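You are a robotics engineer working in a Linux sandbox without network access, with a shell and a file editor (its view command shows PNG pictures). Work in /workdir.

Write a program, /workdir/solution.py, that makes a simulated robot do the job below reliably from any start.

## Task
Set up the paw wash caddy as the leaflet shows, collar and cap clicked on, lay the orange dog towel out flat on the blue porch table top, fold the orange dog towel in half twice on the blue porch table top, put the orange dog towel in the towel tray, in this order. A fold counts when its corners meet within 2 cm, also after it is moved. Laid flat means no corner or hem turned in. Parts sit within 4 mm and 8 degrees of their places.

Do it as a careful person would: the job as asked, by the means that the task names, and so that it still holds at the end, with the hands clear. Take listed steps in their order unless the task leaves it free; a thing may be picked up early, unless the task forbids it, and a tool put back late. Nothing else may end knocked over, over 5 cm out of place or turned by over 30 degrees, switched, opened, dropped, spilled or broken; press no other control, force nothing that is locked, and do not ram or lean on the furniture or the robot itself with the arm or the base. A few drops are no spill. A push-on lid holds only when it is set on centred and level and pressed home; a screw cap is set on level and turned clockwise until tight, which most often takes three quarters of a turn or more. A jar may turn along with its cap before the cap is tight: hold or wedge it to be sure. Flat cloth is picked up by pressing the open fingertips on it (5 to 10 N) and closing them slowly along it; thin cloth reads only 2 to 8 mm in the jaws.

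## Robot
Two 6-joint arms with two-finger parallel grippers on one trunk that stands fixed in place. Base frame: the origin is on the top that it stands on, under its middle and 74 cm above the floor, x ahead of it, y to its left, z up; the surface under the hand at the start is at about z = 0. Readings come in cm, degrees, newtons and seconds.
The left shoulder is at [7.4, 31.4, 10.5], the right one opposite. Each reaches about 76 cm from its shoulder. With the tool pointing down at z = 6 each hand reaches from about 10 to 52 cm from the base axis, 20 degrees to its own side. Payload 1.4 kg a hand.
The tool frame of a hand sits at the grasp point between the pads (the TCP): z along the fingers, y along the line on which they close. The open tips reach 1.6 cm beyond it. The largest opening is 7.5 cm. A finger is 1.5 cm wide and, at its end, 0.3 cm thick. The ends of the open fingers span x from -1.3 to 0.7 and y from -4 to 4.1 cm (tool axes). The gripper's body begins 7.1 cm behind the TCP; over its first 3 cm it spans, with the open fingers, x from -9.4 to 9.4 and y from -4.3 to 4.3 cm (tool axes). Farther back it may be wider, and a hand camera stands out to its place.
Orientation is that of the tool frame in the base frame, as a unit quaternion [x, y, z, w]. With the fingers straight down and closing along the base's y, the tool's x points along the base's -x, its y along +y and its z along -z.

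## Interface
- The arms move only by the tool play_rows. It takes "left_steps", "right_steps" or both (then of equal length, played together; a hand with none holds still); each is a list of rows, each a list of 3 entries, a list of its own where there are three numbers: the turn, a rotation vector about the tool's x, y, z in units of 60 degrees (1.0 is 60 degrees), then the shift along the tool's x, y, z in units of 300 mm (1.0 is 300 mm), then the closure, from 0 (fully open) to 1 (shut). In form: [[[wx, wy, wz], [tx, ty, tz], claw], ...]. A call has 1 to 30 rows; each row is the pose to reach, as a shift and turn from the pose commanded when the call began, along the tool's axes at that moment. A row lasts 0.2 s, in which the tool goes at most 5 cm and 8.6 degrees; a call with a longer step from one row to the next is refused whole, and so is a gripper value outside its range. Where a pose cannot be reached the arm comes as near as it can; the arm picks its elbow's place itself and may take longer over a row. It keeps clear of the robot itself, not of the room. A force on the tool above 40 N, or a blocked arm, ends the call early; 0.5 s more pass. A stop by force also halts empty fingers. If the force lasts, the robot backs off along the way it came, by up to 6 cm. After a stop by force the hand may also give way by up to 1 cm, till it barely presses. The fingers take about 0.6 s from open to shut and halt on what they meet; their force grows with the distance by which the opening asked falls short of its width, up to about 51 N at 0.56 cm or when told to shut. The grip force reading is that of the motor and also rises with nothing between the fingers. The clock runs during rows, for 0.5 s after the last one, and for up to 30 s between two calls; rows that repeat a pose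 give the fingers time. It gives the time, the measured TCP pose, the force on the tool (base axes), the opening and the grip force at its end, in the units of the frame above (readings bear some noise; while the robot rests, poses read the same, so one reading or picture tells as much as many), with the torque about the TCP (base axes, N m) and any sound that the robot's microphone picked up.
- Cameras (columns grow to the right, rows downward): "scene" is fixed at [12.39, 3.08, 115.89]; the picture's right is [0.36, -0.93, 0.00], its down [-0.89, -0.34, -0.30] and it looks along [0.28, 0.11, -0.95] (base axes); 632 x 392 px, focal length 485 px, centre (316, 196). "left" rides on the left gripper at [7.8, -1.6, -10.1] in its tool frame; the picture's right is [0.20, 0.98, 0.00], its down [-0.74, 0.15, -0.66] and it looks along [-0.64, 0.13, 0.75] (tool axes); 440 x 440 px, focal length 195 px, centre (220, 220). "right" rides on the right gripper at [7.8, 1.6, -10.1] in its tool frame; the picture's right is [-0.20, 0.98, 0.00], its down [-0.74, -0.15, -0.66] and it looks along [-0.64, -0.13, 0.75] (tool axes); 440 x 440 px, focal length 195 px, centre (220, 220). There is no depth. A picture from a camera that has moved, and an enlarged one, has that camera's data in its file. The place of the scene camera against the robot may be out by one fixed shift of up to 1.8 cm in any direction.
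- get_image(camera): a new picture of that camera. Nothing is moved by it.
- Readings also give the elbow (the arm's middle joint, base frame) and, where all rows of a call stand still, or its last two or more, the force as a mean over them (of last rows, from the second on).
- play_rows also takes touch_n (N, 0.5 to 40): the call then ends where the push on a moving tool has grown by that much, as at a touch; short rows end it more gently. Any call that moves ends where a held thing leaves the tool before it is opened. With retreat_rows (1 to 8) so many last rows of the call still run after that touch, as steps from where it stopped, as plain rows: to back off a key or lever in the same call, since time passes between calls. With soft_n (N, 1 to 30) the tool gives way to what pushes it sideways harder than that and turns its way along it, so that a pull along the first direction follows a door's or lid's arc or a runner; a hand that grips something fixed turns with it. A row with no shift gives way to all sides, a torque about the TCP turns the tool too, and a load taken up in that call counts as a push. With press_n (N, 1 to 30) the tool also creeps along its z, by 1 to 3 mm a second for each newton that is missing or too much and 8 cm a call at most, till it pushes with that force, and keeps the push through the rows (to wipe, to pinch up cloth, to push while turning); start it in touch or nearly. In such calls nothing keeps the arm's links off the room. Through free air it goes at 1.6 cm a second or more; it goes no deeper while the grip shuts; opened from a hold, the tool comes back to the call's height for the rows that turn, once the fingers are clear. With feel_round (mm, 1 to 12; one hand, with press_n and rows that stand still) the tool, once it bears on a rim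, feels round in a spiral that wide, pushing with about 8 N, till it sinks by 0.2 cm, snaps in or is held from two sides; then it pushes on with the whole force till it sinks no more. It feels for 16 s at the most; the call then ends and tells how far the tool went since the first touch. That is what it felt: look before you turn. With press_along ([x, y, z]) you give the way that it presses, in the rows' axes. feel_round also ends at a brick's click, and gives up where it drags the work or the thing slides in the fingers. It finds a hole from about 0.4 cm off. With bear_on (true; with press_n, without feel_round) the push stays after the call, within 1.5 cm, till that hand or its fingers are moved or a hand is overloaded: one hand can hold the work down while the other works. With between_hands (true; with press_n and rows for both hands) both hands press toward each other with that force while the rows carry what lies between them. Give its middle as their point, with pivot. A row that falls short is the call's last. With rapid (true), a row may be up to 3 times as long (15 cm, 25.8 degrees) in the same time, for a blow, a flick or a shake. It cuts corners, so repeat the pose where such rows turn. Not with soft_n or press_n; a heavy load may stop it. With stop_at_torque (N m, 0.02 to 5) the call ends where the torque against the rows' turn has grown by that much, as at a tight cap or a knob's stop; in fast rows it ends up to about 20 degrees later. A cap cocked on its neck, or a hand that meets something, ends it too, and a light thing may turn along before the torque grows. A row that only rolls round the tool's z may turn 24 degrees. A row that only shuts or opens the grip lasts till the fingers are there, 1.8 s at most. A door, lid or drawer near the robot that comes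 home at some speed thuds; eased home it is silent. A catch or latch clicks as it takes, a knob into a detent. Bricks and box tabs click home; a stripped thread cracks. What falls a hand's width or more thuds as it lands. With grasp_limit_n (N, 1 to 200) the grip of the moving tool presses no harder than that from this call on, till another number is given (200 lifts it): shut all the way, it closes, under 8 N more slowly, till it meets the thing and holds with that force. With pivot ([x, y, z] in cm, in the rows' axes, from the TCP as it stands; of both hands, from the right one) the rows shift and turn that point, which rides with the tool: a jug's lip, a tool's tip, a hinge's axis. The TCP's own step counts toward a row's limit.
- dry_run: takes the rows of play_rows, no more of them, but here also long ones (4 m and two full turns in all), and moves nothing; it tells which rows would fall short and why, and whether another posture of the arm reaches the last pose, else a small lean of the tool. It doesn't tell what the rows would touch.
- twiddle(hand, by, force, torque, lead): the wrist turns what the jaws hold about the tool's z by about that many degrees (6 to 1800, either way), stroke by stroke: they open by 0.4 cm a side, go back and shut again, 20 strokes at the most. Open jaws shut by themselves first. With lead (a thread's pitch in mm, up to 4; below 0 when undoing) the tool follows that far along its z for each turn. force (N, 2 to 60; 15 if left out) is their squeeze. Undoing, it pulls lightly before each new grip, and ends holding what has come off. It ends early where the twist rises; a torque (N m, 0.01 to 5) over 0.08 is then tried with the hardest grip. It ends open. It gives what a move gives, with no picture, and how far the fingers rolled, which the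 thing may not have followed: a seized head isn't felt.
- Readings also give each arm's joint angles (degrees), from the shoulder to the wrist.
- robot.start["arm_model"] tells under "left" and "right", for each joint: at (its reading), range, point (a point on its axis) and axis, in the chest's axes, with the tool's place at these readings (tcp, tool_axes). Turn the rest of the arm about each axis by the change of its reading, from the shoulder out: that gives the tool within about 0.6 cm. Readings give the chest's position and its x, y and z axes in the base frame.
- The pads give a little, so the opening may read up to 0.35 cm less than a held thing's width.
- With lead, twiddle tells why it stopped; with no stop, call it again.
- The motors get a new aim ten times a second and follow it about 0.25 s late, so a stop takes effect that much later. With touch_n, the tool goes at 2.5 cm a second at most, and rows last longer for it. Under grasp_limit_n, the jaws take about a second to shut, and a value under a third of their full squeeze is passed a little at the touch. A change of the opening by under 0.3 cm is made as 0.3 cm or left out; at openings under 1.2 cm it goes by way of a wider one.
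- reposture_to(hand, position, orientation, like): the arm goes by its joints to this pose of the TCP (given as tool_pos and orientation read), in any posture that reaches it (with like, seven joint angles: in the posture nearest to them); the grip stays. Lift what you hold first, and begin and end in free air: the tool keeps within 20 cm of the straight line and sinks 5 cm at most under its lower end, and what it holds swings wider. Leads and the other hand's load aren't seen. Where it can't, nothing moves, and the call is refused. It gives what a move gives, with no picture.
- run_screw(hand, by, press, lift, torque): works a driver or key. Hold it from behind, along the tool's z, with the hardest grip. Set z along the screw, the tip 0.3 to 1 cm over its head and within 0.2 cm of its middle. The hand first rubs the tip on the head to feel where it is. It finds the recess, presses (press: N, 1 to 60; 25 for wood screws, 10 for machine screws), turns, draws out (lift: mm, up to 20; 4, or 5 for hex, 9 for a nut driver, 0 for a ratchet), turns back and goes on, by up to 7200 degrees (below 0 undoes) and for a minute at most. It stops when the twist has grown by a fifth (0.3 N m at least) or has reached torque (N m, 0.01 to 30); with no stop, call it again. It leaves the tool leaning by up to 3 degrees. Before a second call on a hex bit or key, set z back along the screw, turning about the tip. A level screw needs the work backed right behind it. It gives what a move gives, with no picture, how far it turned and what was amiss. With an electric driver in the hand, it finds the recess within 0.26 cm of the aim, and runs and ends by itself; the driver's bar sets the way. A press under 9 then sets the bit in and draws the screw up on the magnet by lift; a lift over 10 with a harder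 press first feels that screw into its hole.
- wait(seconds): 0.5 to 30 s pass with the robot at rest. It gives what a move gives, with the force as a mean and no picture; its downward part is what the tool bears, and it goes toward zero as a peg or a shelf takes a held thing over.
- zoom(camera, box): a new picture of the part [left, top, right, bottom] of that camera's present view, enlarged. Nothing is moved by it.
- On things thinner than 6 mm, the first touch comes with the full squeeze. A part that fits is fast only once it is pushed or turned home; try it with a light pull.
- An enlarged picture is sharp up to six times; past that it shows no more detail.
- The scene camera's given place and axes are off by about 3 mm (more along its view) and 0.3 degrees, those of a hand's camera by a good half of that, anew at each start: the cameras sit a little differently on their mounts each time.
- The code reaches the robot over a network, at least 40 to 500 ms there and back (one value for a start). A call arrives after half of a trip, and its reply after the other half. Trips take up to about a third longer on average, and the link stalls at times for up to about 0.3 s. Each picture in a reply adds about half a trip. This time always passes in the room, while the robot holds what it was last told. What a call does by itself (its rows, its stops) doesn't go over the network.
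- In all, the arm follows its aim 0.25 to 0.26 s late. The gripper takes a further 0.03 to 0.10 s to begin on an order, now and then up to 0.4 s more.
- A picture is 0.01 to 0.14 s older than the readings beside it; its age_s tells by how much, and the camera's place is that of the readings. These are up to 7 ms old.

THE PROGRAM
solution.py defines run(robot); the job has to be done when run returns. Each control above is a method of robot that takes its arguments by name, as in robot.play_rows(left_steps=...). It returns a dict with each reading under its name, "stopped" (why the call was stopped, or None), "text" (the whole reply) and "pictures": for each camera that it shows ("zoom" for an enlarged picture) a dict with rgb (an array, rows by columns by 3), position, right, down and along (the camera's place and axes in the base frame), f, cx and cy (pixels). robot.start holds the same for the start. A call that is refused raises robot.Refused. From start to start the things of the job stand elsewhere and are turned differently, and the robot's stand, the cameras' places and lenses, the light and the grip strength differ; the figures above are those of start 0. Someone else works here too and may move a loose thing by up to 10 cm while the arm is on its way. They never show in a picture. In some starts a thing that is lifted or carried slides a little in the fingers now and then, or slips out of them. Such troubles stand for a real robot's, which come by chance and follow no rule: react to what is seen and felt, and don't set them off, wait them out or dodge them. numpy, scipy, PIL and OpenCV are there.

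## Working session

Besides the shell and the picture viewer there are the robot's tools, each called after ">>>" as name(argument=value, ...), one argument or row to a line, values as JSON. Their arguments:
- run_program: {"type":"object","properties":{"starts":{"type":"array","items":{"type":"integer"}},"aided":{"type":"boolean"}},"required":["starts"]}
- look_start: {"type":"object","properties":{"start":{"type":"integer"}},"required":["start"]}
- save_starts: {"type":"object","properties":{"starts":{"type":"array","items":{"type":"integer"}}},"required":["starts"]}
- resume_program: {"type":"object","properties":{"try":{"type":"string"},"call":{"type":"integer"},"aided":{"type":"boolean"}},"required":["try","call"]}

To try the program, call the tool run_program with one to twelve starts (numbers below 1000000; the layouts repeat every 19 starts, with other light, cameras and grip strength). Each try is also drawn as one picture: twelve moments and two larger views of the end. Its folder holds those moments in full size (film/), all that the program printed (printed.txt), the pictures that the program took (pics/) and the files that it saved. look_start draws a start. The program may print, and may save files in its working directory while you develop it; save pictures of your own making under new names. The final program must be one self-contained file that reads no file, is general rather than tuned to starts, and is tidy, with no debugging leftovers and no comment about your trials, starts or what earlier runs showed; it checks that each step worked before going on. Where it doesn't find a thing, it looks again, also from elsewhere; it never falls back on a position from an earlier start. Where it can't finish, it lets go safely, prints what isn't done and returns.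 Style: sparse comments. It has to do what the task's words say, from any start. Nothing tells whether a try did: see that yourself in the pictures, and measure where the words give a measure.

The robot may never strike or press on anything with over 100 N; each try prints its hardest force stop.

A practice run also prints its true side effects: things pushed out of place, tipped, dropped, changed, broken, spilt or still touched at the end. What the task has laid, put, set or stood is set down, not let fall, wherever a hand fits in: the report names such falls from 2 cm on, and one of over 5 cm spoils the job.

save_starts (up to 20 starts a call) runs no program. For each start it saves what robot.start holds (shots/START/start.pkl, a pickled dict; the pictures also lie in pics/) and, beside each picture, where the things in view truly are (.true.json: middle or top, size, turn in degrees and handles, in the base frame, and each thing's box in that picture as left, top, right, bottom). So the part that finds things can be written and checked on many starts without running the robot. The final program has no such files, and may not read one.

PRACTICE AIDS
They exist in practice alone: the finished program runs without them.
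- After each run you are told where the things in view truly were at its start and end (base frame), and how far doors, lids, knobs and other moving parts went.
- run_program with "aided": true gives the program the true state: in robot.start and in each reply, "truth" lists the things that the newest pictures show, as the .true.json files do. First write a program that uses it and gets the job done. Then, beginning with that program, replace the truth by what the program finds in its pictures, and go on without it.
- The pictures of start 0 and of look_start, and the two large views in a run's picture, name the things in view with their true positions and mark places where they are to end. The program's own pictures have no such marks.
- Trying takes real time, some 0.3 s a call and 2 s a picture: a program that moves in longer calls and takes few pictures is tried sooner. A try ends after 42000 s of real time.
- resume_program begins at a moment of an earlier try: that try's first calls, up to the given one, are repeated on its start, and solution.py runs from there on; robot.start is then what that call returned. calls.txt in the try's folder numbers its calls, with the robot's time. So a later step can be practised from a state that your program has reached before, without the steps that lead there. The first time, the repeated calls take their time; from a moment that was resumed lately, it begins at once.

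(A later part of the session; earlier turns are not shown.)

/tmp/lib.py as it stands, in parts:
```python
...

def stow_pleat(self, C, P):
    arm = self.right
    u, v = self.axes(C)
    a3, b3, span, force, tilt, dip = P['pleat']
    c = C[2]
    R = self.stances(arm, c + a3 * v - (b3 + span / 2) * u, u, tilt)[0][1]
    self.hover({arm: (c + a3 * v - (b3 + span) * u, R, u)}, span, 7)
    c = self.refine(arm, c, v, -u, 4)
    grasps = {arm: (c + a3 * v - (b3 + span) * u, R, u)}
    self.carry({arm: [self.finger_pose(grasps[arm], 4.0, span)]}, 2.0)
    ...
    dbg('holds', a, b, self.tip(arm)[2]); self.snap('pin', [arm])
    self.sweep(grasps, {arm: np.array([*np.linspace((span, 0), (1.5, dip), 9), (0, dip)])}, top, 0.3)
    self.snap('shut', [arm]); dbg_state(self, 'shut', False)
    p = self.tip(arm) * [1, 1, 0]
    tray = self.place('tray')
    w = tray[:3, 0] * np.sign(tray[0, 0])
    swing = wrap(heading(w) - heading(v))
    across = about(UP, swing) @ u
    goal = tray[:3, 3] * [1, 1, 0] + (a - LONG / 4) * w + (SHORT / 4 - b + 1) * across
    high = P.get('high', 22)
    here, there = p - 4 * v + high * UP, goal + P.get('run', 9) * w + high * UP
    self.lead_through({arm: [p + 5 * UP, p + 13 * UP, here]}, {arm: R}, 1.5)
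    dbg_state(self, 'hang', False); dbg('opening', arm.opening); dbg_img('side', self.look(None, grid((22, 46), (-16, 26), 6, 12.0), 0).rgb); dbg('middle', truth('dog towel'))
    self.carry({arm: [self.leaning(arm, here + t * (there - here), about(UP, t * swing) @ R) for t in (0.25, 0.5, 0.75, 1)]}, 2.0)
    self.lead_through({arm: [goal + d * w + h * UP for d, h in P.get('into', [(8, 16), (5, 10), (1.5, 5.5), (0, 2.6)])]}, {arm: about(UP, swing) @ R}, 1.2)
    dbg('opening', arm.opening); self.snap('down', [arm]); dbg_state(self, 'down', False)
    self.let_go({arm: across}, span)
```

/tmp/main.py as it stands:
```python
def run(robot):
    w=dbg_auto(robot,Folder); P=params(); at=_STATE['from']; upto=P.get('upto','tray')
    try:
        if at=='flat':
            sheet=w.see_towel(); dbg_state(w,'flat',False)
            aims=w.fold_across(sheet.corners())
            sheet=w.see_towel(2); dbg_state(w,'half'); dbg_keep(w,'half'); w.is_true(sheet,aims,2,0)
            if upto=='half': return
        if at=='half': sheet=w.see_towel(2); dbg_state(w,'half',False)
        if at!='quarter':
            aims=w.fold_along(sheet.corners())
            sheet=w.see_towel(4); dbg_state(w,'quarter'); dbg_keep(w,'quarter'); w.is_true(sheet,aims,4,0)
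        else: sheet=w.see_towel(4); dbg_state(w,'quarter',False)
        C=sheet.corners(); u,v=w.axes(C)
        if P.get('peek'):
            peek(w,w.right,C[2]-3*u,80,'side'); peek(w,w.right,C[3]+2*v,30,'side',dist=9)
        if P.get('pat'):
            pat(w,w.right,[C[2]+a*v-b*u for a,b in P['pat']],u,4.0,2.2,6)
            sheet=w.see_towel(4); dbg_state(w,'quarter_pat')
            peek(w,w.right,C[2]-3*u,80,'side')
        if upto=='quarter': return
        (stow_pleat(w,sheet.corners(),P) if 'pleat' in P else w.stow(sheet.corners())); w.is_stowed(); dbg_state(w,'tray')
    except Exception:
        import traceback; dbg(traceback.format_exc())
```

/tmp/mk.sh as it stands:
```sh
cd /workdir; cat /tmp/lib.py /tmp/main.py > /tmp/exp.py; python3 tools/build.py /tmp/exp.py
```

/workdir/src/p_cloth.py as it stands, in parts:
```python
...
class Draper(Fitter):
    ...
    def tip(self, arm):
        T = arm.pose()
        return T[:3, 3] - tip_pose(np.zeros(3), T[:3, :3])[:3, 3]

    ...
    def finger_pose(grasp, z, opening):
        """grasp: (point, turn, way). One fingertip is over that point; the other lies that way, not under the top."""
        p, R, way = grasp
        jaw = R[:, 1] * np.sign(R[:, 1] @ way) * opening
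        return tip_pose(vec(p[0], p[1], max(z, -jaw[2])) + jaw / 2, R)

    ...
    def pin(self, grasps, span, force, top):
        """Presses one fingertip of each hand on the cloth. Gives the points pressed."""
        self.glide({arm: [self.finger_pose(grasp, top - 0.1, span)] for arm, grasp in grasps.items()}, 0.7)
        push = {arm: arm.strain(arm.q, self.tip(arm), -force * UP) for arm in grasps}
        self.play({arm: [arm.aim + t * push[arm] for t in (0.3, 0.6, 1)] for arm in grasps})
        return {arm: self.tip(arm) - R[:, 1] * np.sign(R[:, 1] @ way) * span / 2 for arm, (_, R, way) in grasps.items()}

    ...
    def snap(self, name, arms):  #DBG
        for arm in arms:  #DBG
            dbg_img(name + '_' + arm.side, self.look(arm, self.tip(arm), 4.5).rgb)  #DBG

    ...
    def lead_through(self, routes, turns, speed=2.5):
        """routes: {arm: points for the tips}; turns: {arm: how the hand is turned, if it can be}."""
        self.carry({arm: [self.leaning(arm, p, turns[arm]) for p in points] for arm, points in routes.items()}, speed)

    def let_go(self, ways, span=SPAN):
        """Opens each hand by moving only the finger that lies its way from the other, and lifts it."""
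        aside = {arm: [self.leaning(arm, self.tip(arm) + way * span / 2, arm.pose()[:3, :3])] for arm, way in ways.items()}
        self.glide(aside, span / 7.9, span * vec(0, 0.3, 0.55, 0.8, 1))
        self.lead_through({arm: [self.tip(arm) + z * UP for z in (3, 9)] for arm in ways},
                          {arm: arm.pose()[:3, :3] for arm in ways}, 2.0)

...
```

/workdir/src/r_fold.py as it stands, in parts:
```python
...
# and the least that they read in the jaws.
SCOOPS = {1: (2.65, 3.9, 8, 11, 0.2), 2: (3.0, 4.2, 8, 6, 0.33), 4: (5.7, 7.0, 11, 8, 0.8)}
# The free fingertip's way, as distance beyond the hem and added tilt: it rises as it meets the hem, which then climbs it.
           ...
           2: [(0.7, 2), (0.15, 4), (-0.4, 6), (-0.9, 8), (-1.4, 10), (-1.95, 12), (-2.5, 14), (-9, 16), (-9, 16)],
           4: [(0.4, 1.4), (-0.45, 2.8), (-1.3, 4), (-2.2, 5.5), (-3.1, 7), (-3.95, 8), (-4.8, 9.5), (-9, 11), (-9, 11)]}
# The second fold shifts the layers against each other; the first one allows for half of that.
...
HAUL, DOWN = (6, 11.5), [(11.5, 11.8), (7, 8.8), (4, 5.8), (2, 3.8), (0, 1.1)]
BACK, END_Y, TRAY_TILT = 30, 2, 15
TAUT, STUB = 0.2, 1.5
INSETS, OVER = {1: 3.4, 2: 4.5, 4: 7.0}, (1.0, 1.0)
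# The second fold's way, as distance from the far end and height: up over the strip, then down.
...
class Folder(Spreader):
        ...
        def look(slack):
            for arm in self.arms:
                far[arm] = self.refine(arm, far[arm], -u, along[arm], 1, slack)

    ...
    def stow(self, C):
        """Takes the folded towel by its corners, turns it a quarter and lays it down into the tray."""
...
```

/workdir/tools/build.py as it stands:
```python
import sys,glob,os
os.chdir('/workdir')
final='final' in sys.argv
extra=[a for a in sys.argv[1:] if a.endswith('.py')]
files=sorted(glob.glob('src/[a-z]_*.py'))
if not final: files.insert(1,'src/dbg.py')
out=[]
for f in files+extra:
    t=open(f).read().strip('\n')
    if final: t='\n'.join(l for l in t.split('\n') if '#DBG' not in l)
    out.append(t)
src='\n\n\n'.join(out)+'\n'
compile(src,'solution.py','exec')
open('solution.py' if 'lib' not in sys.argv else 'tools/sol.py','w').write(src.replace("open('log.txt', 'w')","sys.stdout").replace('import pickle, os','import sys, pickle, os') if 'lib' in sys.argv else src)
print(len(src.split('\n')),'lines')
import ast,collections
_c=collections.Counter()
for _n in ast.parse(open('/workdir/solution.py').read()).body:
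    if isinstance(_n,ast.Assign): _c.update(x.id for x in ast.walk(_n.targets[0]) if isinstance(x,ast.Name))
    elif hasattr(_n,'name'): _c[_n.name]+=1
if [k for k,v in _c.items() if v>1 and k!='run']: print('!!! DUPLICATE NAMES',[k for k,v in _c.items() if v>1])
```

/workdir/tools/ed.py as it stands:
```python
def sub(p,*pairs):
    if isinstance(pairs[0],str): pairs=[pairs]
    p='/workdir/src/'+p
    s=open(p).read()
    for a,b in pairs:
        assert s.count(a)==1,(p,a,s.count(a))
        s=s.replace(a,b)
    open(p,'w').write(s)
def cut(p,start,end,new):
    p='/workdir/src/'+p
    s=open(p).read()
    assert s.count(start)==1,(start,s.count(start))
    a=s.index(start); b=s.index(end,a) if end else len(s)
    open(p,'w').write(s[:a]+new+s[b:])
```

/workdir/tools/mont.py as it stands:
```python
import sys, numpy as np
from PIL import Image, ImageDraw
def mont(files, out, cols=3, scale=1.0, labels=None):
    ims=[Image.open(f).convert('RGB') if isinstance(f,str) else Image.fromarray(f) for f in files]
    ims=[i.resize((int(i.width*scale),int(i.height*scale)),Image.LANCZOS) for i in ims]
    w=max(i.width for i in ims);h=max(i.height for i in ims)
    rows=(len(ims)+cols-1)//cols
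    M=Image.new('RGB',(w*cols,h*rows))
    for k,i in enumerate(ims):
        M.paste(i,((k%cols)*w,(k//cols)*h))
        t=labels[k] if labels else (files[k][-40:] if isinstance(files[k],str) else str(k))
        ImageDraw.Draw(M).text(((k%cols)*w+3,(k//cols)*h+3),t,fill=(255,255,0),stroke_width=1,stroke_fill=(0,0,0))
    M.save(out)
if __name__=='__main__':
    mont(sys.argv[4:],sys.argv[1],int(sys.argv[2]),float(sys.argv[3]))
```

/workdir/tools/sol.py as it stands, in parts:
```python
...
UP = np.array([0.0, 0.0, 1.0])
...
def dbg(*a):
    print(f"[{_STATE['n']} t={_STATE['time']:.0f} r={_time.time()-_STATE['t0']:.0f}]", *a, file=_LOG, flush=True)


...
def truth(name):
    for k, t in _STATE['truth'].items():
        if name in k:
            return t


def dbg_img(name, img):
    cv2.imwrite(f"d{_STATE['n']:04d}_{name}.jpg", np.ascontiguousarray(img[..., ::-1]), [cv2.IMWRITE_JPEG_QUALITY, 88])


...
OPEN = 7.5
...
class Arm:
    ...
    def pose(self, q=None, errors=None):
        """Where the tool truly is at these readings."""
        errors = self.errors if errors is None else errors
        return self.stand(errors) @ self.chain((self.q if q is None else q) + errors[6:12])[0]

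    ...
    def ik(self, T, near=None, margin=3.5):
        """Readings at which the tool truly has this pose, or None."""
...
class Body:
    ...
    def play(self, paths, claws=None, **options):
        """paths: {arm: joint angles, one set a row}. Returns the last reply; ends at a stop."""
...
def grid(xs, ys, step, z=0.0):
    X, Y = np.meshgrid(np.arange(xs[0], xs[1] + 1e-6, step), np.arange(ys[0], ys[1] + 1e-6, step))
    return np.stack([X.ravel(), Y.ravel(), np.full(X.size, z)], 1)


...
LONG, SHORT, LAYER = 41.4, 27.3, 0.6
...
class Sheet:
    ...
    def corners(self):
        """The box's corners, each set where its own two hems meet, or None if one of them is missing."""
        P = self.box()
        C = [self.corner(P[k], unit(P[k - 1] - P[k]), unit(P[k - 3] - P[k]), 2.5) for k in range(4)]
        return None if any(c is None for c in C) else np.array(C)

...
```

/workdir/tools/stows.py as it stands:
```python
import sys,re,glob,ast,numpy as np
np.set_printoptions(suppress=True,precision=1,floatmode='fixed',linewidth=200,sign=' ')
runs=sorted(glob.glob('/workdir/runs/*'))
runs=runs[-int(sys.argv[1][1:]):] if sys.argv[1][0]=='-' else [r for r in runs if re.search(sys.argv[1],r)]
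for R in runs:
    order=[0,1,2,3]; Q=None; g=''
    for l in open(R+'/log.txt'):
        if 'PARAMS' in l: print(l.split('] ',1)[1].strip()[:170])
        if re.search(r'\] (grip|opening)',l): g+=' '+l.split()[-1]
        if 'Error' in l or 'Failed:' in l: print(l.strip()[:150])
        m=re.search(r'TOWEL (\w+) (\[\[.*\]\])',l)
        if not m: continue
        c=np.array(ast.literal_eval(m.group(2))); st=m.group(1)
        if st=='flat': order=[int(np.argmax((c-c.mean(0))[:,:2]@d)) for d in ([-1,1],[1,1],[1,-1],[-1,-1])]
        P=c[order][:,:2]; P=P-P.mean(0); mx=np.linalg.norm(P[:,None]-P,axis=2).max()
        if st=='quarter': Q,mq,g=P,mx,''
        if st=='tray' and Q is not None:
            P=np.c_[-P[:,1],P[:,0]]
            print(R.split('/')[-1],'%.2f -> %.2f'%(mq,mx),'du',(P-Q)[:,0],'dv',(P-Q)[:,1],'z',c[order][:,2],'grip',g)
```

View /workdir/v/a.png

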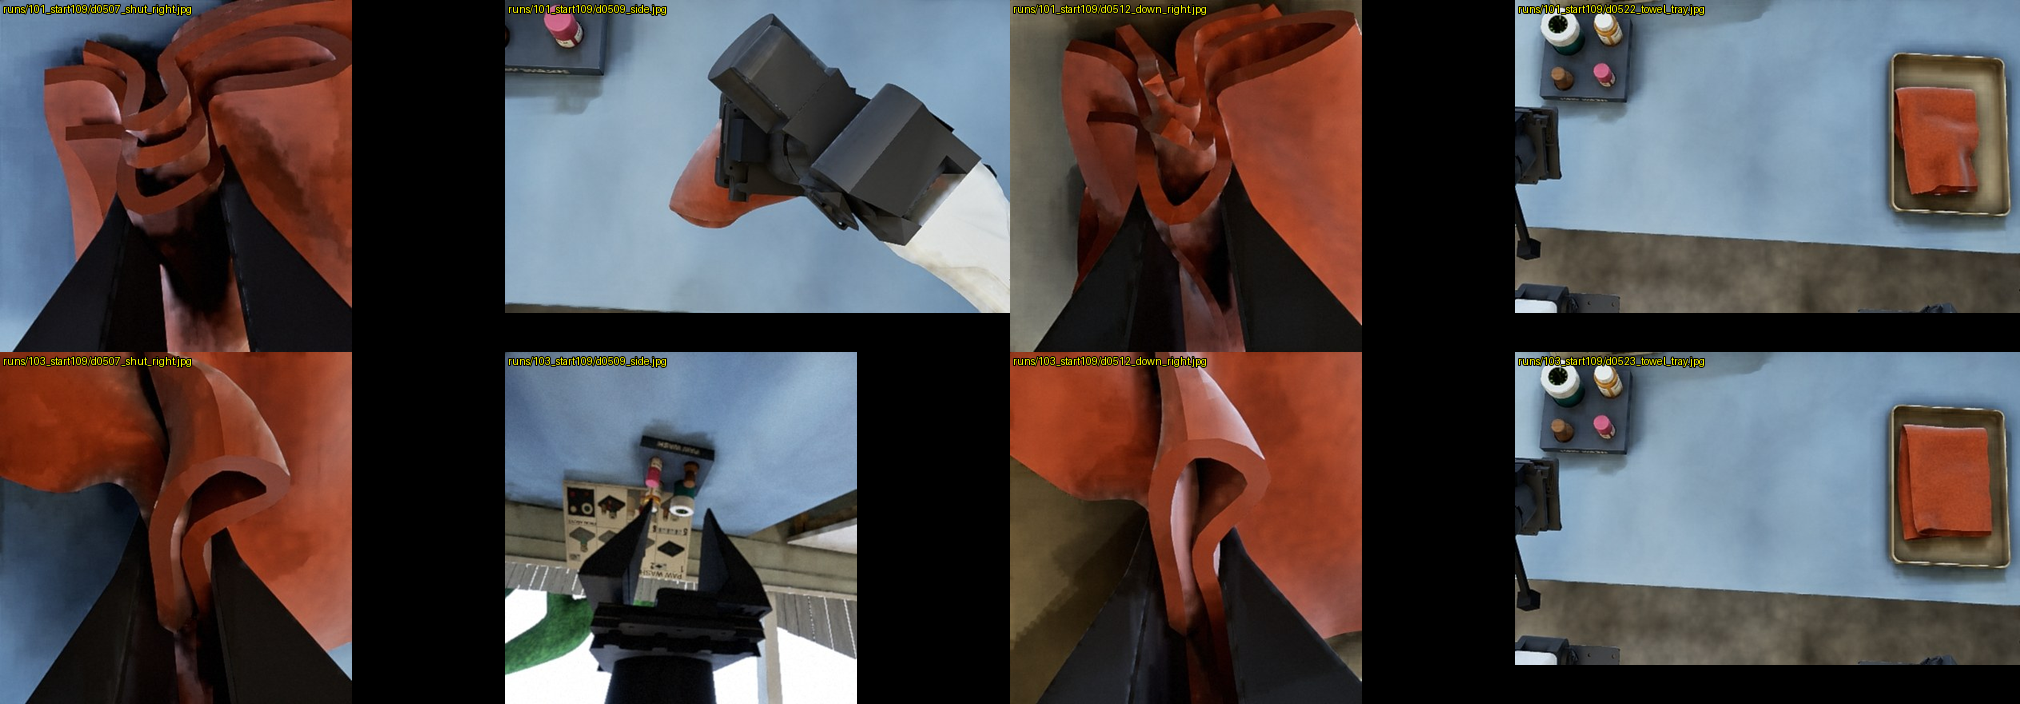

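```bash
cd /workdir && python3 - <<'E'
import sys; sys.path.insert(0,'tools')
from ed import *
sub('r_fold.py',("4: 4.5}, (1.0, 1.0)","4: 7.0}, (1.0, 1.0)"))
E
sh /tmp/mk.sh; printf "x=1\nx=1\nx=1\n" > /tmp/queue.txt
```

```text
2785 lines
```

>>> resume_program(
  try="098_start109",
  call=495,
  aided=true,
)

```text
start 109: the program ran to its end; ended at 838 s after 29 calls; force stops 0; side effects: none; picture: runs/104_start109/film.png
truly, at the start (base frame, cm): paw washer middle [35.6, 12.6, 4.1], turned 131.0 degrees; paw soap middle [24.9, 20.2, 5.0], turned 24.0 degrees; paw balm stick middle [31.7, 34.7, 3.8], turned 56.0 degrees; mud brush middle [27.9, 42.5, 3.5], turned 9.0 degrees; bristle liner middle [31.2, 25.2, 4.5], turned -180.0 degrees; splash collar middle [38.6, 48.0, 1.4], turned 14.0 degrees; balm cap middle [36.8, 21.0, 1.1], turned -3.0 degrees; orange dog towel middle [40.8, -1.5, 2.4], its own corners [[45.6, -3.1, 0.3], [50.4, 7.3, 0.3], [44.4, 0.3, 6.7], [34.9, -17.8, 2.0]], 24% lying open; blue porch table top top [57.5, 0.0, 0.0], turned -180.0 degrees; tray top [40.0, -35.0, 0.4], turned -90.0 degrees; towel tray middle [40.0, -35.0, 1.5], turned -90.0 degrees; paw wash caddy middle [50.0, 29.5, 1.5], turned -90.0 degrees
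truly, at the end (base frame, cm): paw washer middle [53.4, 32.8, 4.6], turned 156.0 degrees; paw soap middle [54.5, 25.2, 5.5], turned 16.0 degrees; paw balm stick middle [46.2, 25.1, 4.3], turned 41.0 degrees; mud brush middle [45.6, 32.6, 4.0], turned -27.0 degrees; bristle liner middle [53.4, 32.8, 5.4], turned 176.0 degrees; splash collar middle [53.4, 32.8, 8.9], turned 29.0 degrees; balm cap middle [46.2, 25.1, 7.5], turned 7.0 degrees; orange dog towel middle [40.4, -34.5, 1.7], its own corners [[31.3, -42.0, 1.1], [32.3, -41.9, 2.7], [33.5, -41.7, 0.7], [31.6, -41.1, 0.7]], 27% lying open; blue porch table top top [57.5, 0.0, 0.0], turned -180.0 degrees; tray top [40.0, -35.0, 0.4], turned -90.0 degrees; paw wash caddy middle [50.3, 29.5, 1.5], turned -89.0 degrees; towel tray middle [40.0, -35.0, 1.5], turned -90.0 degrees
```

>>> resume_program(
  try="095_start109",
  call=493,
  aided=true,
)

```text
start 109: the program ran to its end; ended at 832 s after 29 calls; force stops 0; side effects: none; picture: runs/105_start109/film.png
truly, at the start (base frame, cm): paw washer middle [35.6, 12.6, 4.1], turned 131.0 degrees; paw soap middle [24.9, 20.2, 5.0], turned 24.0 degrees; paw balm stick middle [31.7, 34.7, 3.8], turned 56.0 degrees; mud brush middle [27.9, 42.5, 3.5], turned 9.0 degrees; bristle liner middle [31.2, 25.2, 4.5], turned -180.0 degrees; splash collar middle [38.6, 48.0, 1.4], turned 14.0 degrees; balm cap middle [36.8, 21.0, 1.1], turned -3.0 degrees; orange dog towel middle [40.8, -1.5, 2.4], its own corners [[45.6, -3.1, 0.3], [50.4, 7.3, 0.3], [44.4, 0.3, 6.7], [34.9, -17.8, 2.0]], 24% lying open; blue porch table top top [57.5, 0.0, 0.0], turned -180.0 degrees; tray top [40.0, -35.0, 0.4], turned -90.0 degrees; towel tray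 middle [40.0, -35.0, 1.5], turned -90.0 degrees; paw wash caddy middle [50.0, 29.5, 1.5], turned -90.0 degrees
truly, at the end (base frame, cm): paw washer middle [53.4, 32.8, 4.6], turned 156.0 degrees; paw soap middle [54.5, 25.2, 5.5], turned 16.0 degrees; paw balm stick middle [46.2, 25.1, 4.3], turned 41.0 degrees; mud brush middle [45.6, 32.6, 4.0], turned -27.0 degrees; bristle liner middle [53.4, 32.8, 5.4], turned 176.0 degrees; splash collar middle [53.4, 32.8, 8.9], turned 29.0 degrees; balm cap middle [46.2, 25.1, 7.5], turned 7.0 degrees; orange dog towel middle [40.2, -35.5, 1.9], its own corners [[32.0, -42.6, 1.8], [32.2, -42.5, 2.5], [29.9, -42.4, 0.7], [31.5, -42.4, 1.3]], 26% lying open; blue porch table top top [57.5, 0.0, 0.0], turned -180.0 degrees; tray top [40.0, -35.0, 0.4], turned -90.0 degrees; paw wash caddy middle [50.3, 29.5, 1.5], turned -89.0 degrees; towel tray middle [40.0, -35.0, 1.5], turned -90.0 degrees
```

>>> resume_program(
  try="062_start109",
  call=431,
  aided=true,
)

```text
start 109: the program ran to its end; ended at 831 s after 90 calls; force stops 0; side effects: none; picture: runs/106_start109/film.png
truly, at the start (base frame, cm): paw washer middle [35.6, 12.6, 4.1], turned 131.0 degrees; paw soap middle [24.9, 20.2, 5.0], turned 24.0 degrees; paw balm stick middle [31.7, 34.7, 3.8], turned 56.0 degrees; mud brush middle [27.9, 42.5, 3.5], turned 9.0 degrees; bristle liner middle [31.2, 25.2, 4.5], turned -180.0 degrees; splash collar middle [38.6, 48.0, 1.4], turned 14.0 degrees; balm cap middle [36.8, 21.0, 1.1], turned -3.0 degrees; orange dog towel middle [40.8, -1.5, 2.4], its own corners [[45.6, -3.1, 0.3], [50.4, 7.3, 0.3], [44.4, 0.3, 6.7], [34.9, -17.8, 2.0]], 24% lying open; blue porch table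 top top [57.5, 0.0, 0.0], turned -180.0 degrees; tray top [40.0, -35.0, 0.4], turned -90.0 degrees; towel tray middle [40.0, -35.0, 1.5], turned -90.0 degrees; paw wash caddy middle [50.0, 29.5, 1.5], turned -90.0 degrees
truly, at the end (base frame, cm): paw washer middle [53.4, 32.8, 4.6], turned 156.0 degrees; paw soap middle [54.5, 25.2, 5.5], turned 16.0 degrees; paw balm stick middle [46.2, 25.1, 4.3], turned 41.0 degrees; mud brush middle [45.6, 32.6, 4.0], turned -27.0 degrees; bristle liner middle [53.4, 32.8, 5.4], turned 176.0 degrees; splash collar middle [53.4, 32.8, 8.9], turned 29.0 degrees; balm cap middle [46.2, 25.1, 7.5], turned 7.0 degrees; orange dog towel middle [40.3, -34.8, 1.6], its own corners [[30.1, -41.5, 1.8], [31.5, -42.3, 2.3], [31.1, -41.5, 0.7], [30.3, -41.4, 1.2]], 27% lying open; blue porch table top top [57.5, 0.0, 0.0], turned -180.0 degrees; tray top [40.0, -35.0, 0.4], turned -90.0 degrees; paw wash caddy middle [50.3, 29.5, 1.5], turned -89.0 degrees; towel tray middle [40.0, -35.0, 1.5], turned -90.0 degrees
```

```bash
cd /workdir; python3 tools/stows.py -3; python3 tools/folds.py $(ls runs | tail -1); F=""; for R in $(ls runs | tail -3); do F="$F $(ls runs/$R/d*.jpg | grep -E 'shut_right|down_right|towel_tray' | tail -3)"; done; python3 tools/mont.py v/a.png 3 0.7 $F
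```

```text
PARAMS {'x': 1}
104_start109 1.81 -> 2.22 du [-0.4  0.3  0.2 -0.3] dv [-0.8 -1.0  1.8  0.1] z [ 1.1  2.7  0.7  0.7] grip  1.2 1.15 1.15
PARAMS {'x': 1}
105_start109 1.43 -> 2.30 du [-0.1  0.8 -0.6 -0.0] dv [ 0.2  0.3 -1.4  0.8] z [ 1.8  2.5  0.7  1.3] grip  1.15 1.1 1.07
PARAMS {'x': 1}
106_start109 0.92 -> 1.61 du [-0.3  0.6 -0.2 -0.1] dv [-0.3  0.1  0.4 -0.1] z [ 1.8  2.3  0.7  1.2] grip  1.25 1.25 1.2
== 106_start109
  469 half     A-B [ 0.2 -1.0] D-C [-0.3 -0.2] z [ 1.0  0.5  0.4  1.7]
         true? 2 [ 0.35 -0.19] [ 0.81 -0.58] beyond 1.0 ledge 1.65
  495 quarter  A-B [ 0.1 -0.9] D-C [-0.2 -0.3] A-C [ 0.1 -0.3] B-C [ 0.0  0.6] max 0.92 z [ 1.5  2.1  0.4  0.9]
         true? 4 [-0.28 -0.04] beyond 0.28 ledge 1.8
  506 hang     A-B [-0.3 -1.0] D-C [-0.1  0.5] A-C [ 0.3  0.4] B-C [ 0.6  1.4] max 1.52 z [ 24.9  27.7  22.5  23.9]
  521 tray     A-B [-0.8 -1.4] D-C [-0.1 -0.8] A-C [ 0.0 -1.0] B-C [ 0.8  0.4] max 1.61 z [ 1.8  2.3  0.7  1.2]
```

View /workdir/v/a.png

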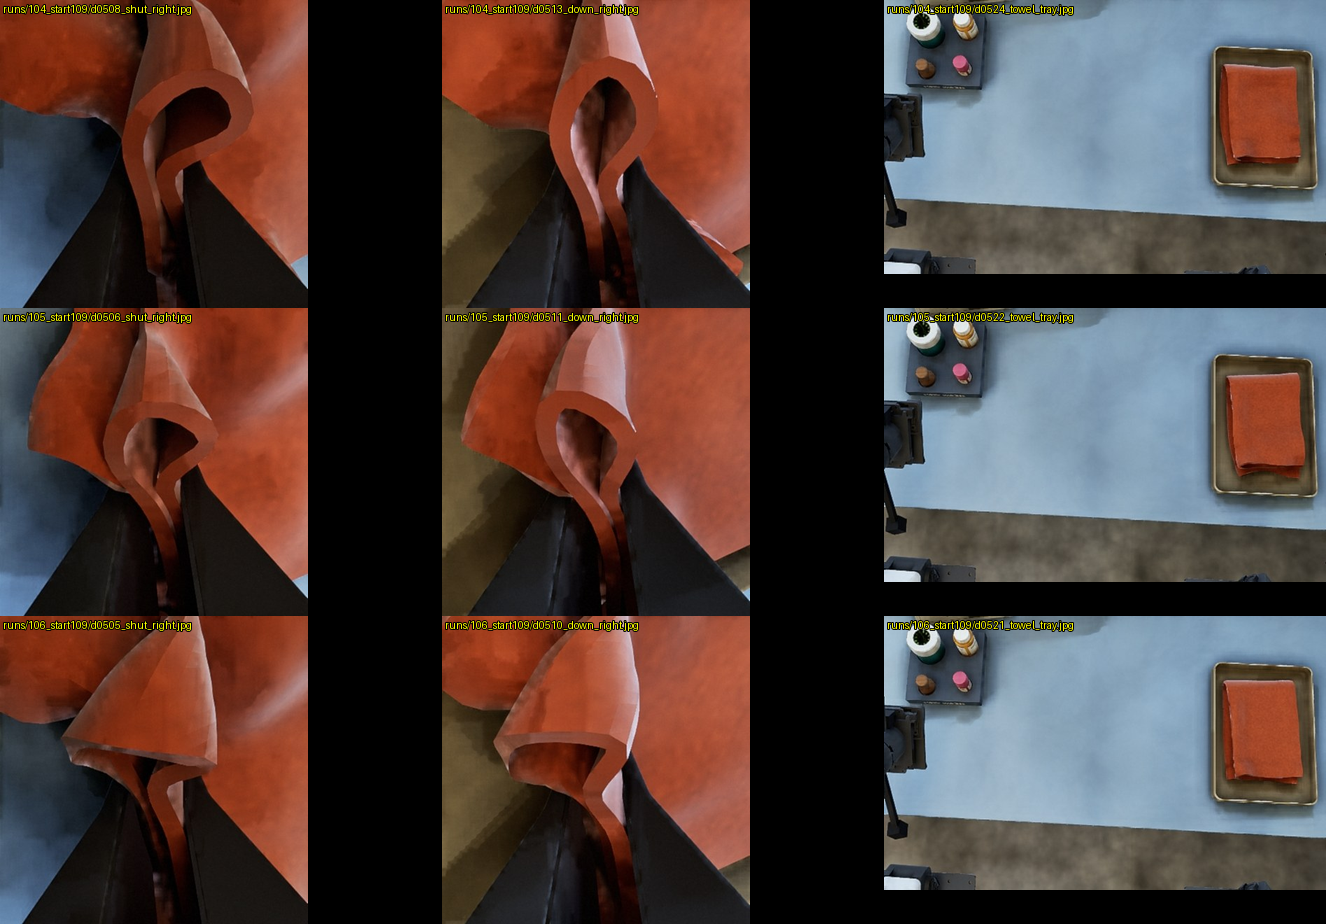

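```bash
cd /workdir && python3 - <<'E'
s=open('/tmp/lib.py').read()
s=s.replace("(SHORT / 4 - b + 1) * across","(SHORT / 4 - b + 2) * across")
s=s.replace("dbg_img('side', self.look(None, grid((22, 46), (-16, 26), 6, 12.0), 0).rgb); dbg('middle', truth('dog towel'))","self.snap('side', [arm]); dbg('middle', truth('dog towel')['centre'])")
s=s.replace("[p + 5 * UP, p + 13 * UP, here]","[p + 5 * UP, p + 10 * UP, here]")
s=s.replace("""    self.let_go({arm: across}, span)
""","""    if P.get('flatten'):
        R = arm.pose()[:3, :3]
        g = {arm: (self.tip(arm) * [1, 1, 0] - across * arm.opening / 2, R, across)}
        claw = arm.claw
        self.pin(g, arm.opening, P['flatten'], 1.7)
        q0 = arm.ik(self.finger_pose(g[arm], 1.6, arm.opening), arm.q, -3)
        ws = np.linspace(arm.opening + 0.4, span - 0.6, 8)
        self.play({arm: [arm.aim + arm.ik(self.finger_pose(g[arm], 1.6, x), arm.q, -3) - q0 for x in ws]}, {arm: 1 - ws / OPEN})
        self.lead_through({arm: [self.tip(arm) + z * UP for z in (3, 9)]}, {arm: R}, 2.0)
    else:
        self.let_go({arm: across}, span)
""")
open('/tmp/lib.py','w').write(s)
E
sh /tmp/mk.sh; K="high=16,run=4,into=[(3,11),(1,6),(0,2.4)]"; printf "pleat=(7,2.0,7.4,12,-1,3),$K\npleat=(7,2.0,7.4,12,-1,3),$K,flatten=4\npleat=(9,2.8,7.4,12,-1,3),$K\n" > /tmp/queue.txt; ls runs/106*/ck*
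```

```text
2795 lines
runs/106_start109/ck_half_469.pkl
runs/106_start109/ck_quarter_495.pkl
```

>>> resume_program(
  try="106_start109",
  call=495,
  aided=true,
)

```text
start 109: the program ran to its end; ended at 827 s after 28 calls; force stops 0; side effects: none; picture: runs/107_start109/film.png
truly, at the start (base frame, cm): paw washer middle [35.6, 12.6, 4.1], turned 131.0 degrees; paw soap middle [24.9, 20.2, 5.0], turned 24.0 degrees; paw balm stick middle [31.7, 34.7, 3.8], turned 56.0 degrees; mud brush middle [27.9, 42.5, 3.5], turned 9.0 degrees; bristle liner middle [31.2, 25.2, 4.5], turned -180.0 degrees; splash collar middle [38.6, 48.0, 1.4], turned 14.0 degrees; balm cap middle [36.8, 21.0, 1.1], turned -3.0 degrees; orange dog towel middle [40.8, -1.5, 2.4], its own corners [[45.6, -3.1, 0.3], [50.4, 7.3, 0.3], [44.4, 0.3, 6.7], [34.9, -17.8, 2.0]], 24% lying open; blue porch table top top [57.5, 0.0, 0.0], turned -180.0 degrees; tray top [40.0, -35.0, 0.4], turned -90.0 degrees; towel tray middle [40.0, -35.0, 1.5], turned -90.0 degrees; paw wash caddy middle [50.0, 29.5, 1.5], turned -90.0 degrees
truly, at the end (base frame, cm): paw washer middle [53.4, 32.8, 4.6], turned 156.0 degrees; paw soap middle [54.5, 25.2, 5.5], turned 16.0 degrees; paw balm stick middle [46.2, 25.1, 4.3], turned 41.0 degrees; mud brush middle [45.6, 32.6, 4.0], turned -27.0 degrees; bristle liner middle [53.4, 32.8, 5.4], turned 176.0 degrees; splash collar middle [53.4, 32.8, 8.9], turned 29.0 degrees; balm cap middle [46.2, 25.1, 7.5], turned 7.0 degrees; orange dog towel middle [38.9, -35.1, 2.4], its own corners [[30.0, -42.3, 1.9], [31.2, -42.9, 2.0], [31.3, -40.1, 0.7], [29.8, -41.2, 1.8]], 23% lying open; blue porch table top top [57.5,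 0.0, 0.0], turned -180.0 degrees; tray top [40.0, -35.0, 0.4], turned -90.0 degrees; paw wash caddy middle [50.3, 29.5, 1.5], turned -89.0 degrees; towel tray middle [40.0, -35.0, 1.5], turned -90.0 degrees
```

>>> resume_program(
  try="106_start109",
  call=495,
  aided=true,
)

```text
start 109: the program ran to its end; ended at 831 s after 30 calls; force stops 0; side effects: none; picture: runs/108_start109/film.png
truly, at the start (base frame, cm): paw washer middle [35.6, 12.6, 4.1], turned 131.0 degrees; paw soap middle [24.9, 20.2, 5.0], turned 24.0 degrees; paw balm stick middle [31.7, 34.7, 3.8], turned 56.0 degrees; mud brush middle [27.9, 42.5, 3.5], turned 9.0 degrees; bristle liner middle [31.2, 25.2, 4.5], turned -180.0 degrees; splash collar middle [38.6, 48.0, 1.4], turned 14.0 degrees; balm cap middle [36.8, 21.0, 1.1], turned -3.0 degrees; orange dog towel middle [40.8, -1.5, 2.4], its own corners [[45.6, -3.1, 0.3], [50.4, 7.3, 0.3], [44.4, 0.3, 6.7], [34.9, -17.8, 2.0]], 24% lying open; blue porch table top top [57.5, 0.0, 0.0], turned -180.0 degrees; tray top [40.0, -35.0, 0.4], turned -90.0 degrees; towel tray middle [40.0, -35.0, 1.5], turned -90.0 degrees; paw wash caddy middle [50.0, 29.5, 1.5], turned -90.0 degrees
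truly, at the end (base frame, cm): paw washer middle [53.4, 32.8, 4.6], turned 156.0 degrees; paw soap middle [54.5, 25.2, 5.5], turned 16.0 degrees; paw balm stick middle [46.2, 25.1, 4.3], turned 41.0 degrees; mud brush middle [45.6, 32.6, 4.0], turned -27.0 degrees; bristle liner middle [53.4, 32.8, 5.4], turned 176.0 degrees; splash collar middle [53.4, 32.8, 8.9], turned 29.0 degrees; balm cap middle [46.2, 25.1, 7.5], turned 7.0 degrees; orange dog towel middle [38.9, -35.6, 2.1], its own corners [[30.0, -41.5, 1.9], [31.3, -42.1, 2.1], [27.7, -38.6, 0.7], [29.4, -40.6, 1.3]], 24% lying open; blue porch table top top [57.5, 0.0, 0.0], turned -180.0 degrees; tray top [40.0, -35.0, 0.4], turned -90.0 degrees; paw wash caddy middle [50.3, 29.5, 1.5], turned -89.0 degrees; towel tray middle [40.0, -35.0, 1.5], turned -90.0 degrees
```

>>> resume_program(
  try="106_start109",
  call=495,
  aided=true,
)

```text
start 109: the program ran to its end; ended at 791 s after 4 calls; force stops 0; side effects: none; picture: runs/109_start109/film.png
truly, at the start (base frame, cm): paw washer middle [35.6, 12.6, 4.1], turned 131.0 degrees; paw soap middle [24.9, 20.2, 5.0], turned 24.0 degrees; paw balm stick middle [31.7, 34.7, 3.8], turned 56.0 degrees; mud brush middle [27.9, 42.5, 3.5], turned 9.0 degrees; bristle liner middle [31.2, 25.2, 4.5], turned -180.0 degrees; splash collar middle [38.6, 48.0, 1.4], turned 14.0 degrees; balm cap middle [36.8, 21.0, 1.1], turned -3.0 degrees; orange dog towel middle [40.8, -1.5, 2.4], its own corners [[45.6, -3.1, 0.3], [50.4, 7.3, 0.3], [44.4, 0.3, 6.7], [34.9, -17.8, 2.0]], 24% lying open; blue porch table top top [57.5, 0.0, 0.0], turned -180.0 degrees; tray top [40.0, -35.0, 0.4], turned -90.0 degrees; towel tray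 middle [40.0, -35.0, 1.5], turned -90.0 degrees; paw wash caddy middle [50.0, 29.5, 1.5], turned -90.0 degrees
truly, at the end (base frame, cm): paw washer middle [53.4, 32.8, 4.6], turned 156.0 degrees; paw soap middle [54.5, 25.2, 5.5], turned 16.0 degrees; paw balm stick middle [46.2, 25.1, 4.3], turned 41.0 degrees; mud brush middle [45.6, 32.6, 4.0], turned -27.0 degrees; bristle liner middle [53.4, 32.8, 5.4], turned 176.0 degrees; splash collar middle [53.4, 32.8, 8.9], turned 29.0 degrees; balm cap middle [46.2, 25.1, 7.5], turned 7.0 degrees; orange dog towel middle [33.0, 10.3, 1.2], its own corners [[39.6, 0.2, 1.5], [39.5, 1.1, 2.1], [39.5, 0.5, 0.4], [39.3, 0.2, 0.9]], 28% lying open; blue porch table top top [57.5, 0.0, 0.0], turned -180.0 degrees; tray top [40.0, -35.0, 0.4], turned -90.0 degrees; paw wash caddy middle [50.3, 29.5, 1.5], turned -89.0 degrees; leaflet middle [72.4, 17.7, 13.3], turned -80.0 degrees
```

```bash
cd /workdir; python3 tools/stows.py -3; F=""; for R in $(ls runs | tail -3); do grep -hE "holds|TOWEL|middle" runs/$R/log.txt; F="$F $(ls runs/$R/d*.jpg | grep -E 'shut|down|side|towel_tray')"; done; python3 tools/mont.py v/a.png 4 0.7 $F
```

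```text
PARAMS {'pleat': (7, 2.0, 7.4, 12, -1, 3), 'high': 16, 'run': 4, 'into': [(3, 11), (1, 6), (0, 2.4)]}
107_start109 0.92 -> 2.80 du [ 0.5  1.2 -1.6 -0.2] dv [-0.3  0.0  0.7 -0.5] z [ 1.9  2.0  0.7  1.8] grip  1.3 1.27 1.12
PARAMS {'pleat': (7, 2.0, 7.4, 12, -1, 3), 'high': 16, 'run': 4, 'into': [(3, 11), (1, 6), (0, 2.4)], 'flatten': 4}
108_start109 0.92 -> 5.02 du [ 0.7  1.4 -2.1  0.1] dv [ 0.7  1.1 -1.9  0.1] z [ 1.9  2.1  0.7  1.3] grip  1.2 1.18 1.02
PARAMS {'pleat': (9, 2.8, 7.4, 12, -1, 3), 'high': 16, 'run': 4, 'into': [(3, 11), (1, 6), (0, 2.4)]}
<run_path>.Failed: the right hand cannot reach [33.  9.  9.]
[498 t=786 r=205] TOWEL quarter [[39.6, 0.2, 1.5], [39.5, 1.1, 2.1], [39.5, 0.5, 0.4], [39.3, 0.2, 0.9]] top 4.3
[504 t=796 r=221] holds 6.728215392779484 9.646152479936994 1.2273147320122018
[508 t=801 r=248] TOWEL shut [[37.2, 1.0, 1.5], [37.3, 2.3, 2.0], [36.9, 1.2, 0.3], [36.8, 0.9, 1.0]] top 4.8
[509 t=804 r=266] TOWEL hang [[35.8, -2.9, 13.6], [35.9, -1.9, 14.3], [33.5, -2.5, 10.4], [35.6, -3.1, 13.1]] top 19.0
[510 t=804 r=268] middle [31.9, 5.3, 13.3]
[513 t=813 r=318] TOWEL down [[30.4, -38.7, 3.2], [31.8, -38.8, 3.5], [31.2, -38.9, 0.7], [30.2, -38.7, 2.2]] top 6.4
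[523 t=827 r=343] TOWEL tray [[30.0, -42.3, 1.9], [31.2, -42.9, 2.0], [31.3, -40.1, 0.7], [29.8, -41.2, 1.8]] top 5.4
[498 t=786 r=3] TOWEL quarter [[39.6, 0.2, 1.5], [39.5, 1.1, 2.1], [39.5, 0.5, 0.4], [39.3, 0.2, 0.9]] top 4.3
[504 t=796 r=17] holds 6.727588128231395 9.648616986808891 1.2817702815784882
[508 t=801 r=44] TOWEL shut [[37.5, 1.1, 1.8], [37.5, 2.1, 2.1], [37.5, 1.2, 0.3], [37.3, 0.9, 1.2]] top 5.0
[509 t=804 r=63] TOWEL hang [[35.3, -3.1, 13.5], [36.4, -1.9, 14.1], [33.9, -2.8, 10.4], [35.3, -3.4, 12.5]] top 18.5
[510 t=804 r=65] middle [32.4, 5.4, 12.8]
[513 t=813 r=113] TOWEL down [[29.7, -37.7, 2.3], [31.3, -38.3, 2.5], [27.3, -35.6, 1.1], [29.2, -37.5, 1.9]] top 6.8
[525 t=831 r=163] TOWEL tray [[30.0, -41.5, 1.9], [31.3, -42.1, 2.1], [27.7, -38.6, 0.7], [29.4, -40.6, 1.3]] top 4.8
[498 t=786 r=3] TOWEL quarter [[39.6, 0.2, 1.5], [39.5, 1.1, 2.1], [39.5, 0.5, 0.4], [39.3, 0.2, 0.9]] top 4.3
```

View /workdir/v/a.png

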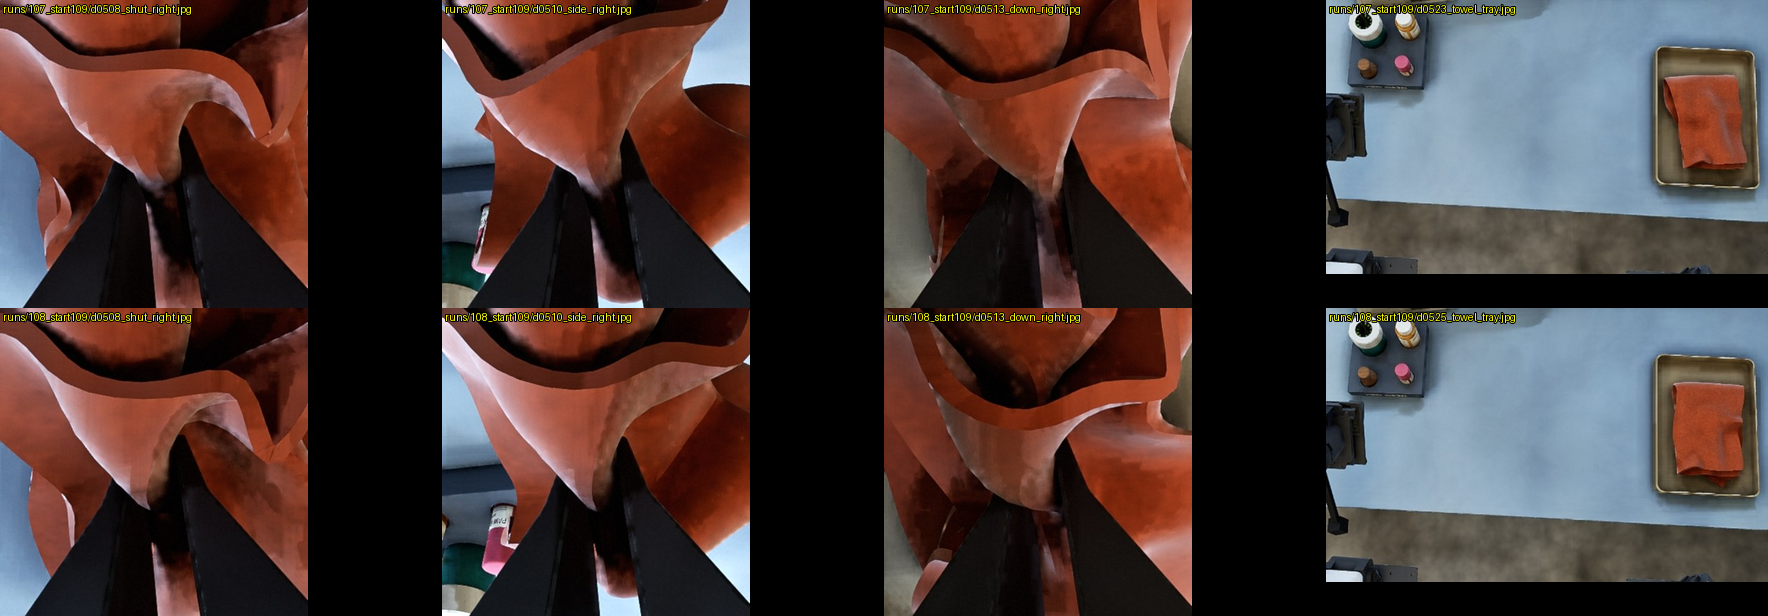

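```bash
cd /workdir && python3 - <<'E'
import sys; sys.path.insert(0,'tools')
from ed import *
sub('r_fold.py',("4: 7.0}, (1.0, 1.0)","4: 5.0}, (1.2, 0.8)"),("4: (5.7, 7.0, 11, 8, 0.8)","4: (5.3, 6.6, 12, 10, 0.75)"),("30, 2, 15","30, 2, 0"),
("[(0.4, 1.4), (-0.45, 2.8), (-1.3, 4), (-2.2, 5.5), (-3.1, 7), (-3.95, 8), (-4.8, 9.5), (-9, 11), (-9, 11)]",
 "[(0.7, 1), (0.15, 1), (-0.35, -3), (-0.8, -9), (-1.3, -13), (-2.0, -13), (-2.7, -8), (-3.5, -2), (-4.3, 4), (-9, 8), (-9, 8)]"))
s=open('/tmp/lib.py').read(); s=s[:s.index("\ndef stow_pleat")]; open('/tmp/lib.py','w').write(s)
s=open('/tmp/main.py').read(); s=s.replace("(stow_pleat(w,sheet.corners(),P) if 'pleat' in P else w.stow(sheet.corners()));","w.stow(sheet.corners());"); open('/tmp/main.py','w').write(s)
E
sh /tmp/mk.sh; printf "x=1\nx=1\nx=1\nx=1\n" > /tmp/queue.txt
```

```text
2754 lines
```

>>> resume_program(
  try="106_start109",
  call=495,
  aided=true,
)

```text
start 109: the program ran to its end; ended at 834 s after 29 calls; force stops 0; side effects: none; picture: runs/110_start109/film.png
truly, at the start (base frame, cm): paw washer middle [35.6, 12.6, 4.1], turned 131.0 degrees; paw soap middle [24.9, 20.2, 5.0], turned 24.0 degrees; paw balm stick middle [31.7, 34.7, 3.8], turned 56.0 degrees; mud brush middle [27.9, 42.5, 3.5], turned 9.0 degrees; bristle liner middle [31.2, 25.2, 4.5], turned -180.0 degrees; splash collar middle [38.6, 48.0, 1.4], turned 14.0 degrees; balm cap middle [36.8, 21.0, 1.1], turned -3.0 degrees; orange dog towel middle [40.8, -1.5, 2.4], its own corners [[45.6, -3.1, 0.3], [50.4, 7.3, 0.3], [44.4, 0.3, 6.7], [34.9, -17.8, 2.0]], 24% lying open; blue porch table top top [57.5, 0.0, 0.0], turned -180.0 degrees; tray top [40.0, -35.0, 0.4], turned -90.0 degrees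; towel tray middle [40.0, -35.0, 1.5], turned -90.0 degrees; paw wash caddy middle [50.0, 29.5, 1.5], turned -90.0 degrees
truly, at the end (base frame, cm): paw washer middle [53.4, 32.8, 4.6], turned 156.0 degrees; paw soap middle [54.5, 25.2, 5.5], turned 16.0 degrees; paw balm stick middle [46.2, 25.1, 4.3], turned 41.0 degrees; mud brush middle [45.6, 32.6, 4.0], turned -27.0 degrees; bristle liner middle [53.4, 32.8, 5.4], turned 176.0 degrees; splash collar middle [53.4, 32.8, 8.9], turned 29.0 degrees; balm cap middle [46.2, 25.1, 7.5], turned 7.0 degrees; orange dog towel middle [41.4, -35.4, 1.7], its own corners [[31.3, -42.0, 1.5], [32.3, -42.7, 2.3], [33.0, -41.5, 0.7], [31.1, -41.5, 1.0]], 27% lying open; blue porch table top top [57.5, 0.0, 0.0], turned -180.0 degrees; tray top [40.0, -35.0, 0.4], turned -90.0 degrees; paw wash caddy middle [50.3, 29.5, 1.5], turned -89.0 degrees; towel tray middle [40.0, -35.0, 1.5], turned -90.0 degrees
```

>>> resume_program(
  try="095_start109",
  call=493,
  aided=true,
)

```text
start 109: the program ran to its end; ended at 836 s after 29 calls; force stops 0; side effects: none; picture: runs/111_start109/film.png
truly, at the start (base frame, cm): paw washer middle [35.6, 12.6, 4.1], turned 131.0 degrees; paw soap middle [24.9, 20.2, 5.0], turned 24.0 degrees; paw balm stick middle [31.7, 34.7, 3.8], turned 56.0 degrees; mud brush middle [27.9, 42.5, 3.5], turned 9.0 degrees; bristle liner middle [31.2, 25.2, 4.5], turned -180.0 degrees; splash collar middle [38.6, 48.0, 1.4], turned 14.0 degrees; balm cap middle [36.8, 21.0, 1.1], turned -3.0 degrees; orange dog towel middle [40.8, -1.5, 2.4], its own corners [[45.6, -3.1, 0.3], [50.4, 7.3, 0.3], [44.4, 0.3, 6.7], [34.9, -17.8, 2.0]], 24% lying open; blue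 porch table top top [57.5, 0.0, 0.0], turned -180.0 degrees; tray top [40.0, -35.0, 0.4], turned -90.0 degrees; towel tray middle [40.0, -35.0, 1.5], turned -90.0 degrees; paw wash caddy middle [50.0, 29.5, 1.5], turned -90.0 degrees
truly, at the end (base frame, cm): paw washer middle [53.4, 32.8, 4.6], turned 156.0 degrees; paw soap middle [54.5, 25.2, 5.5], turned 16.0 degrees; paw balm stick middle [46.2, 25.1, 4.3], turned 41.0 degrees; mud brush middle [45.6, 32.6, 4.0], turned -27.0 degrees; bristle liner middle [53.4, 32.8, 5.4], turned 176.0 degrees; splash collar middle [53.4, 32.8, 8.9], turned 29.0 degrees; balm cap middle [46.2, 25.1, 7.5], turned 7.0 degrees; orange dog towel middle [41.8, -36.3, 1.7], its own corners [[32.1, -42.9, 1.7], [32.4, -42.9, 2.5], [32.9, -42.9, 0.7], [31.2, -42.3, 0.7]], 27% lying open; blue porch table top top [57.5, 0.0, 0.0], turned -180.0 degrees; tray top [40.0, -35.0, 0.4], turned -90.0 degrees; paw wash caddy middle [50.3, 29.5, 1.5], turned -89.0 degrees; towel tray middle [40.0, -35.0, 1.5], turned -90.0 degrees
```

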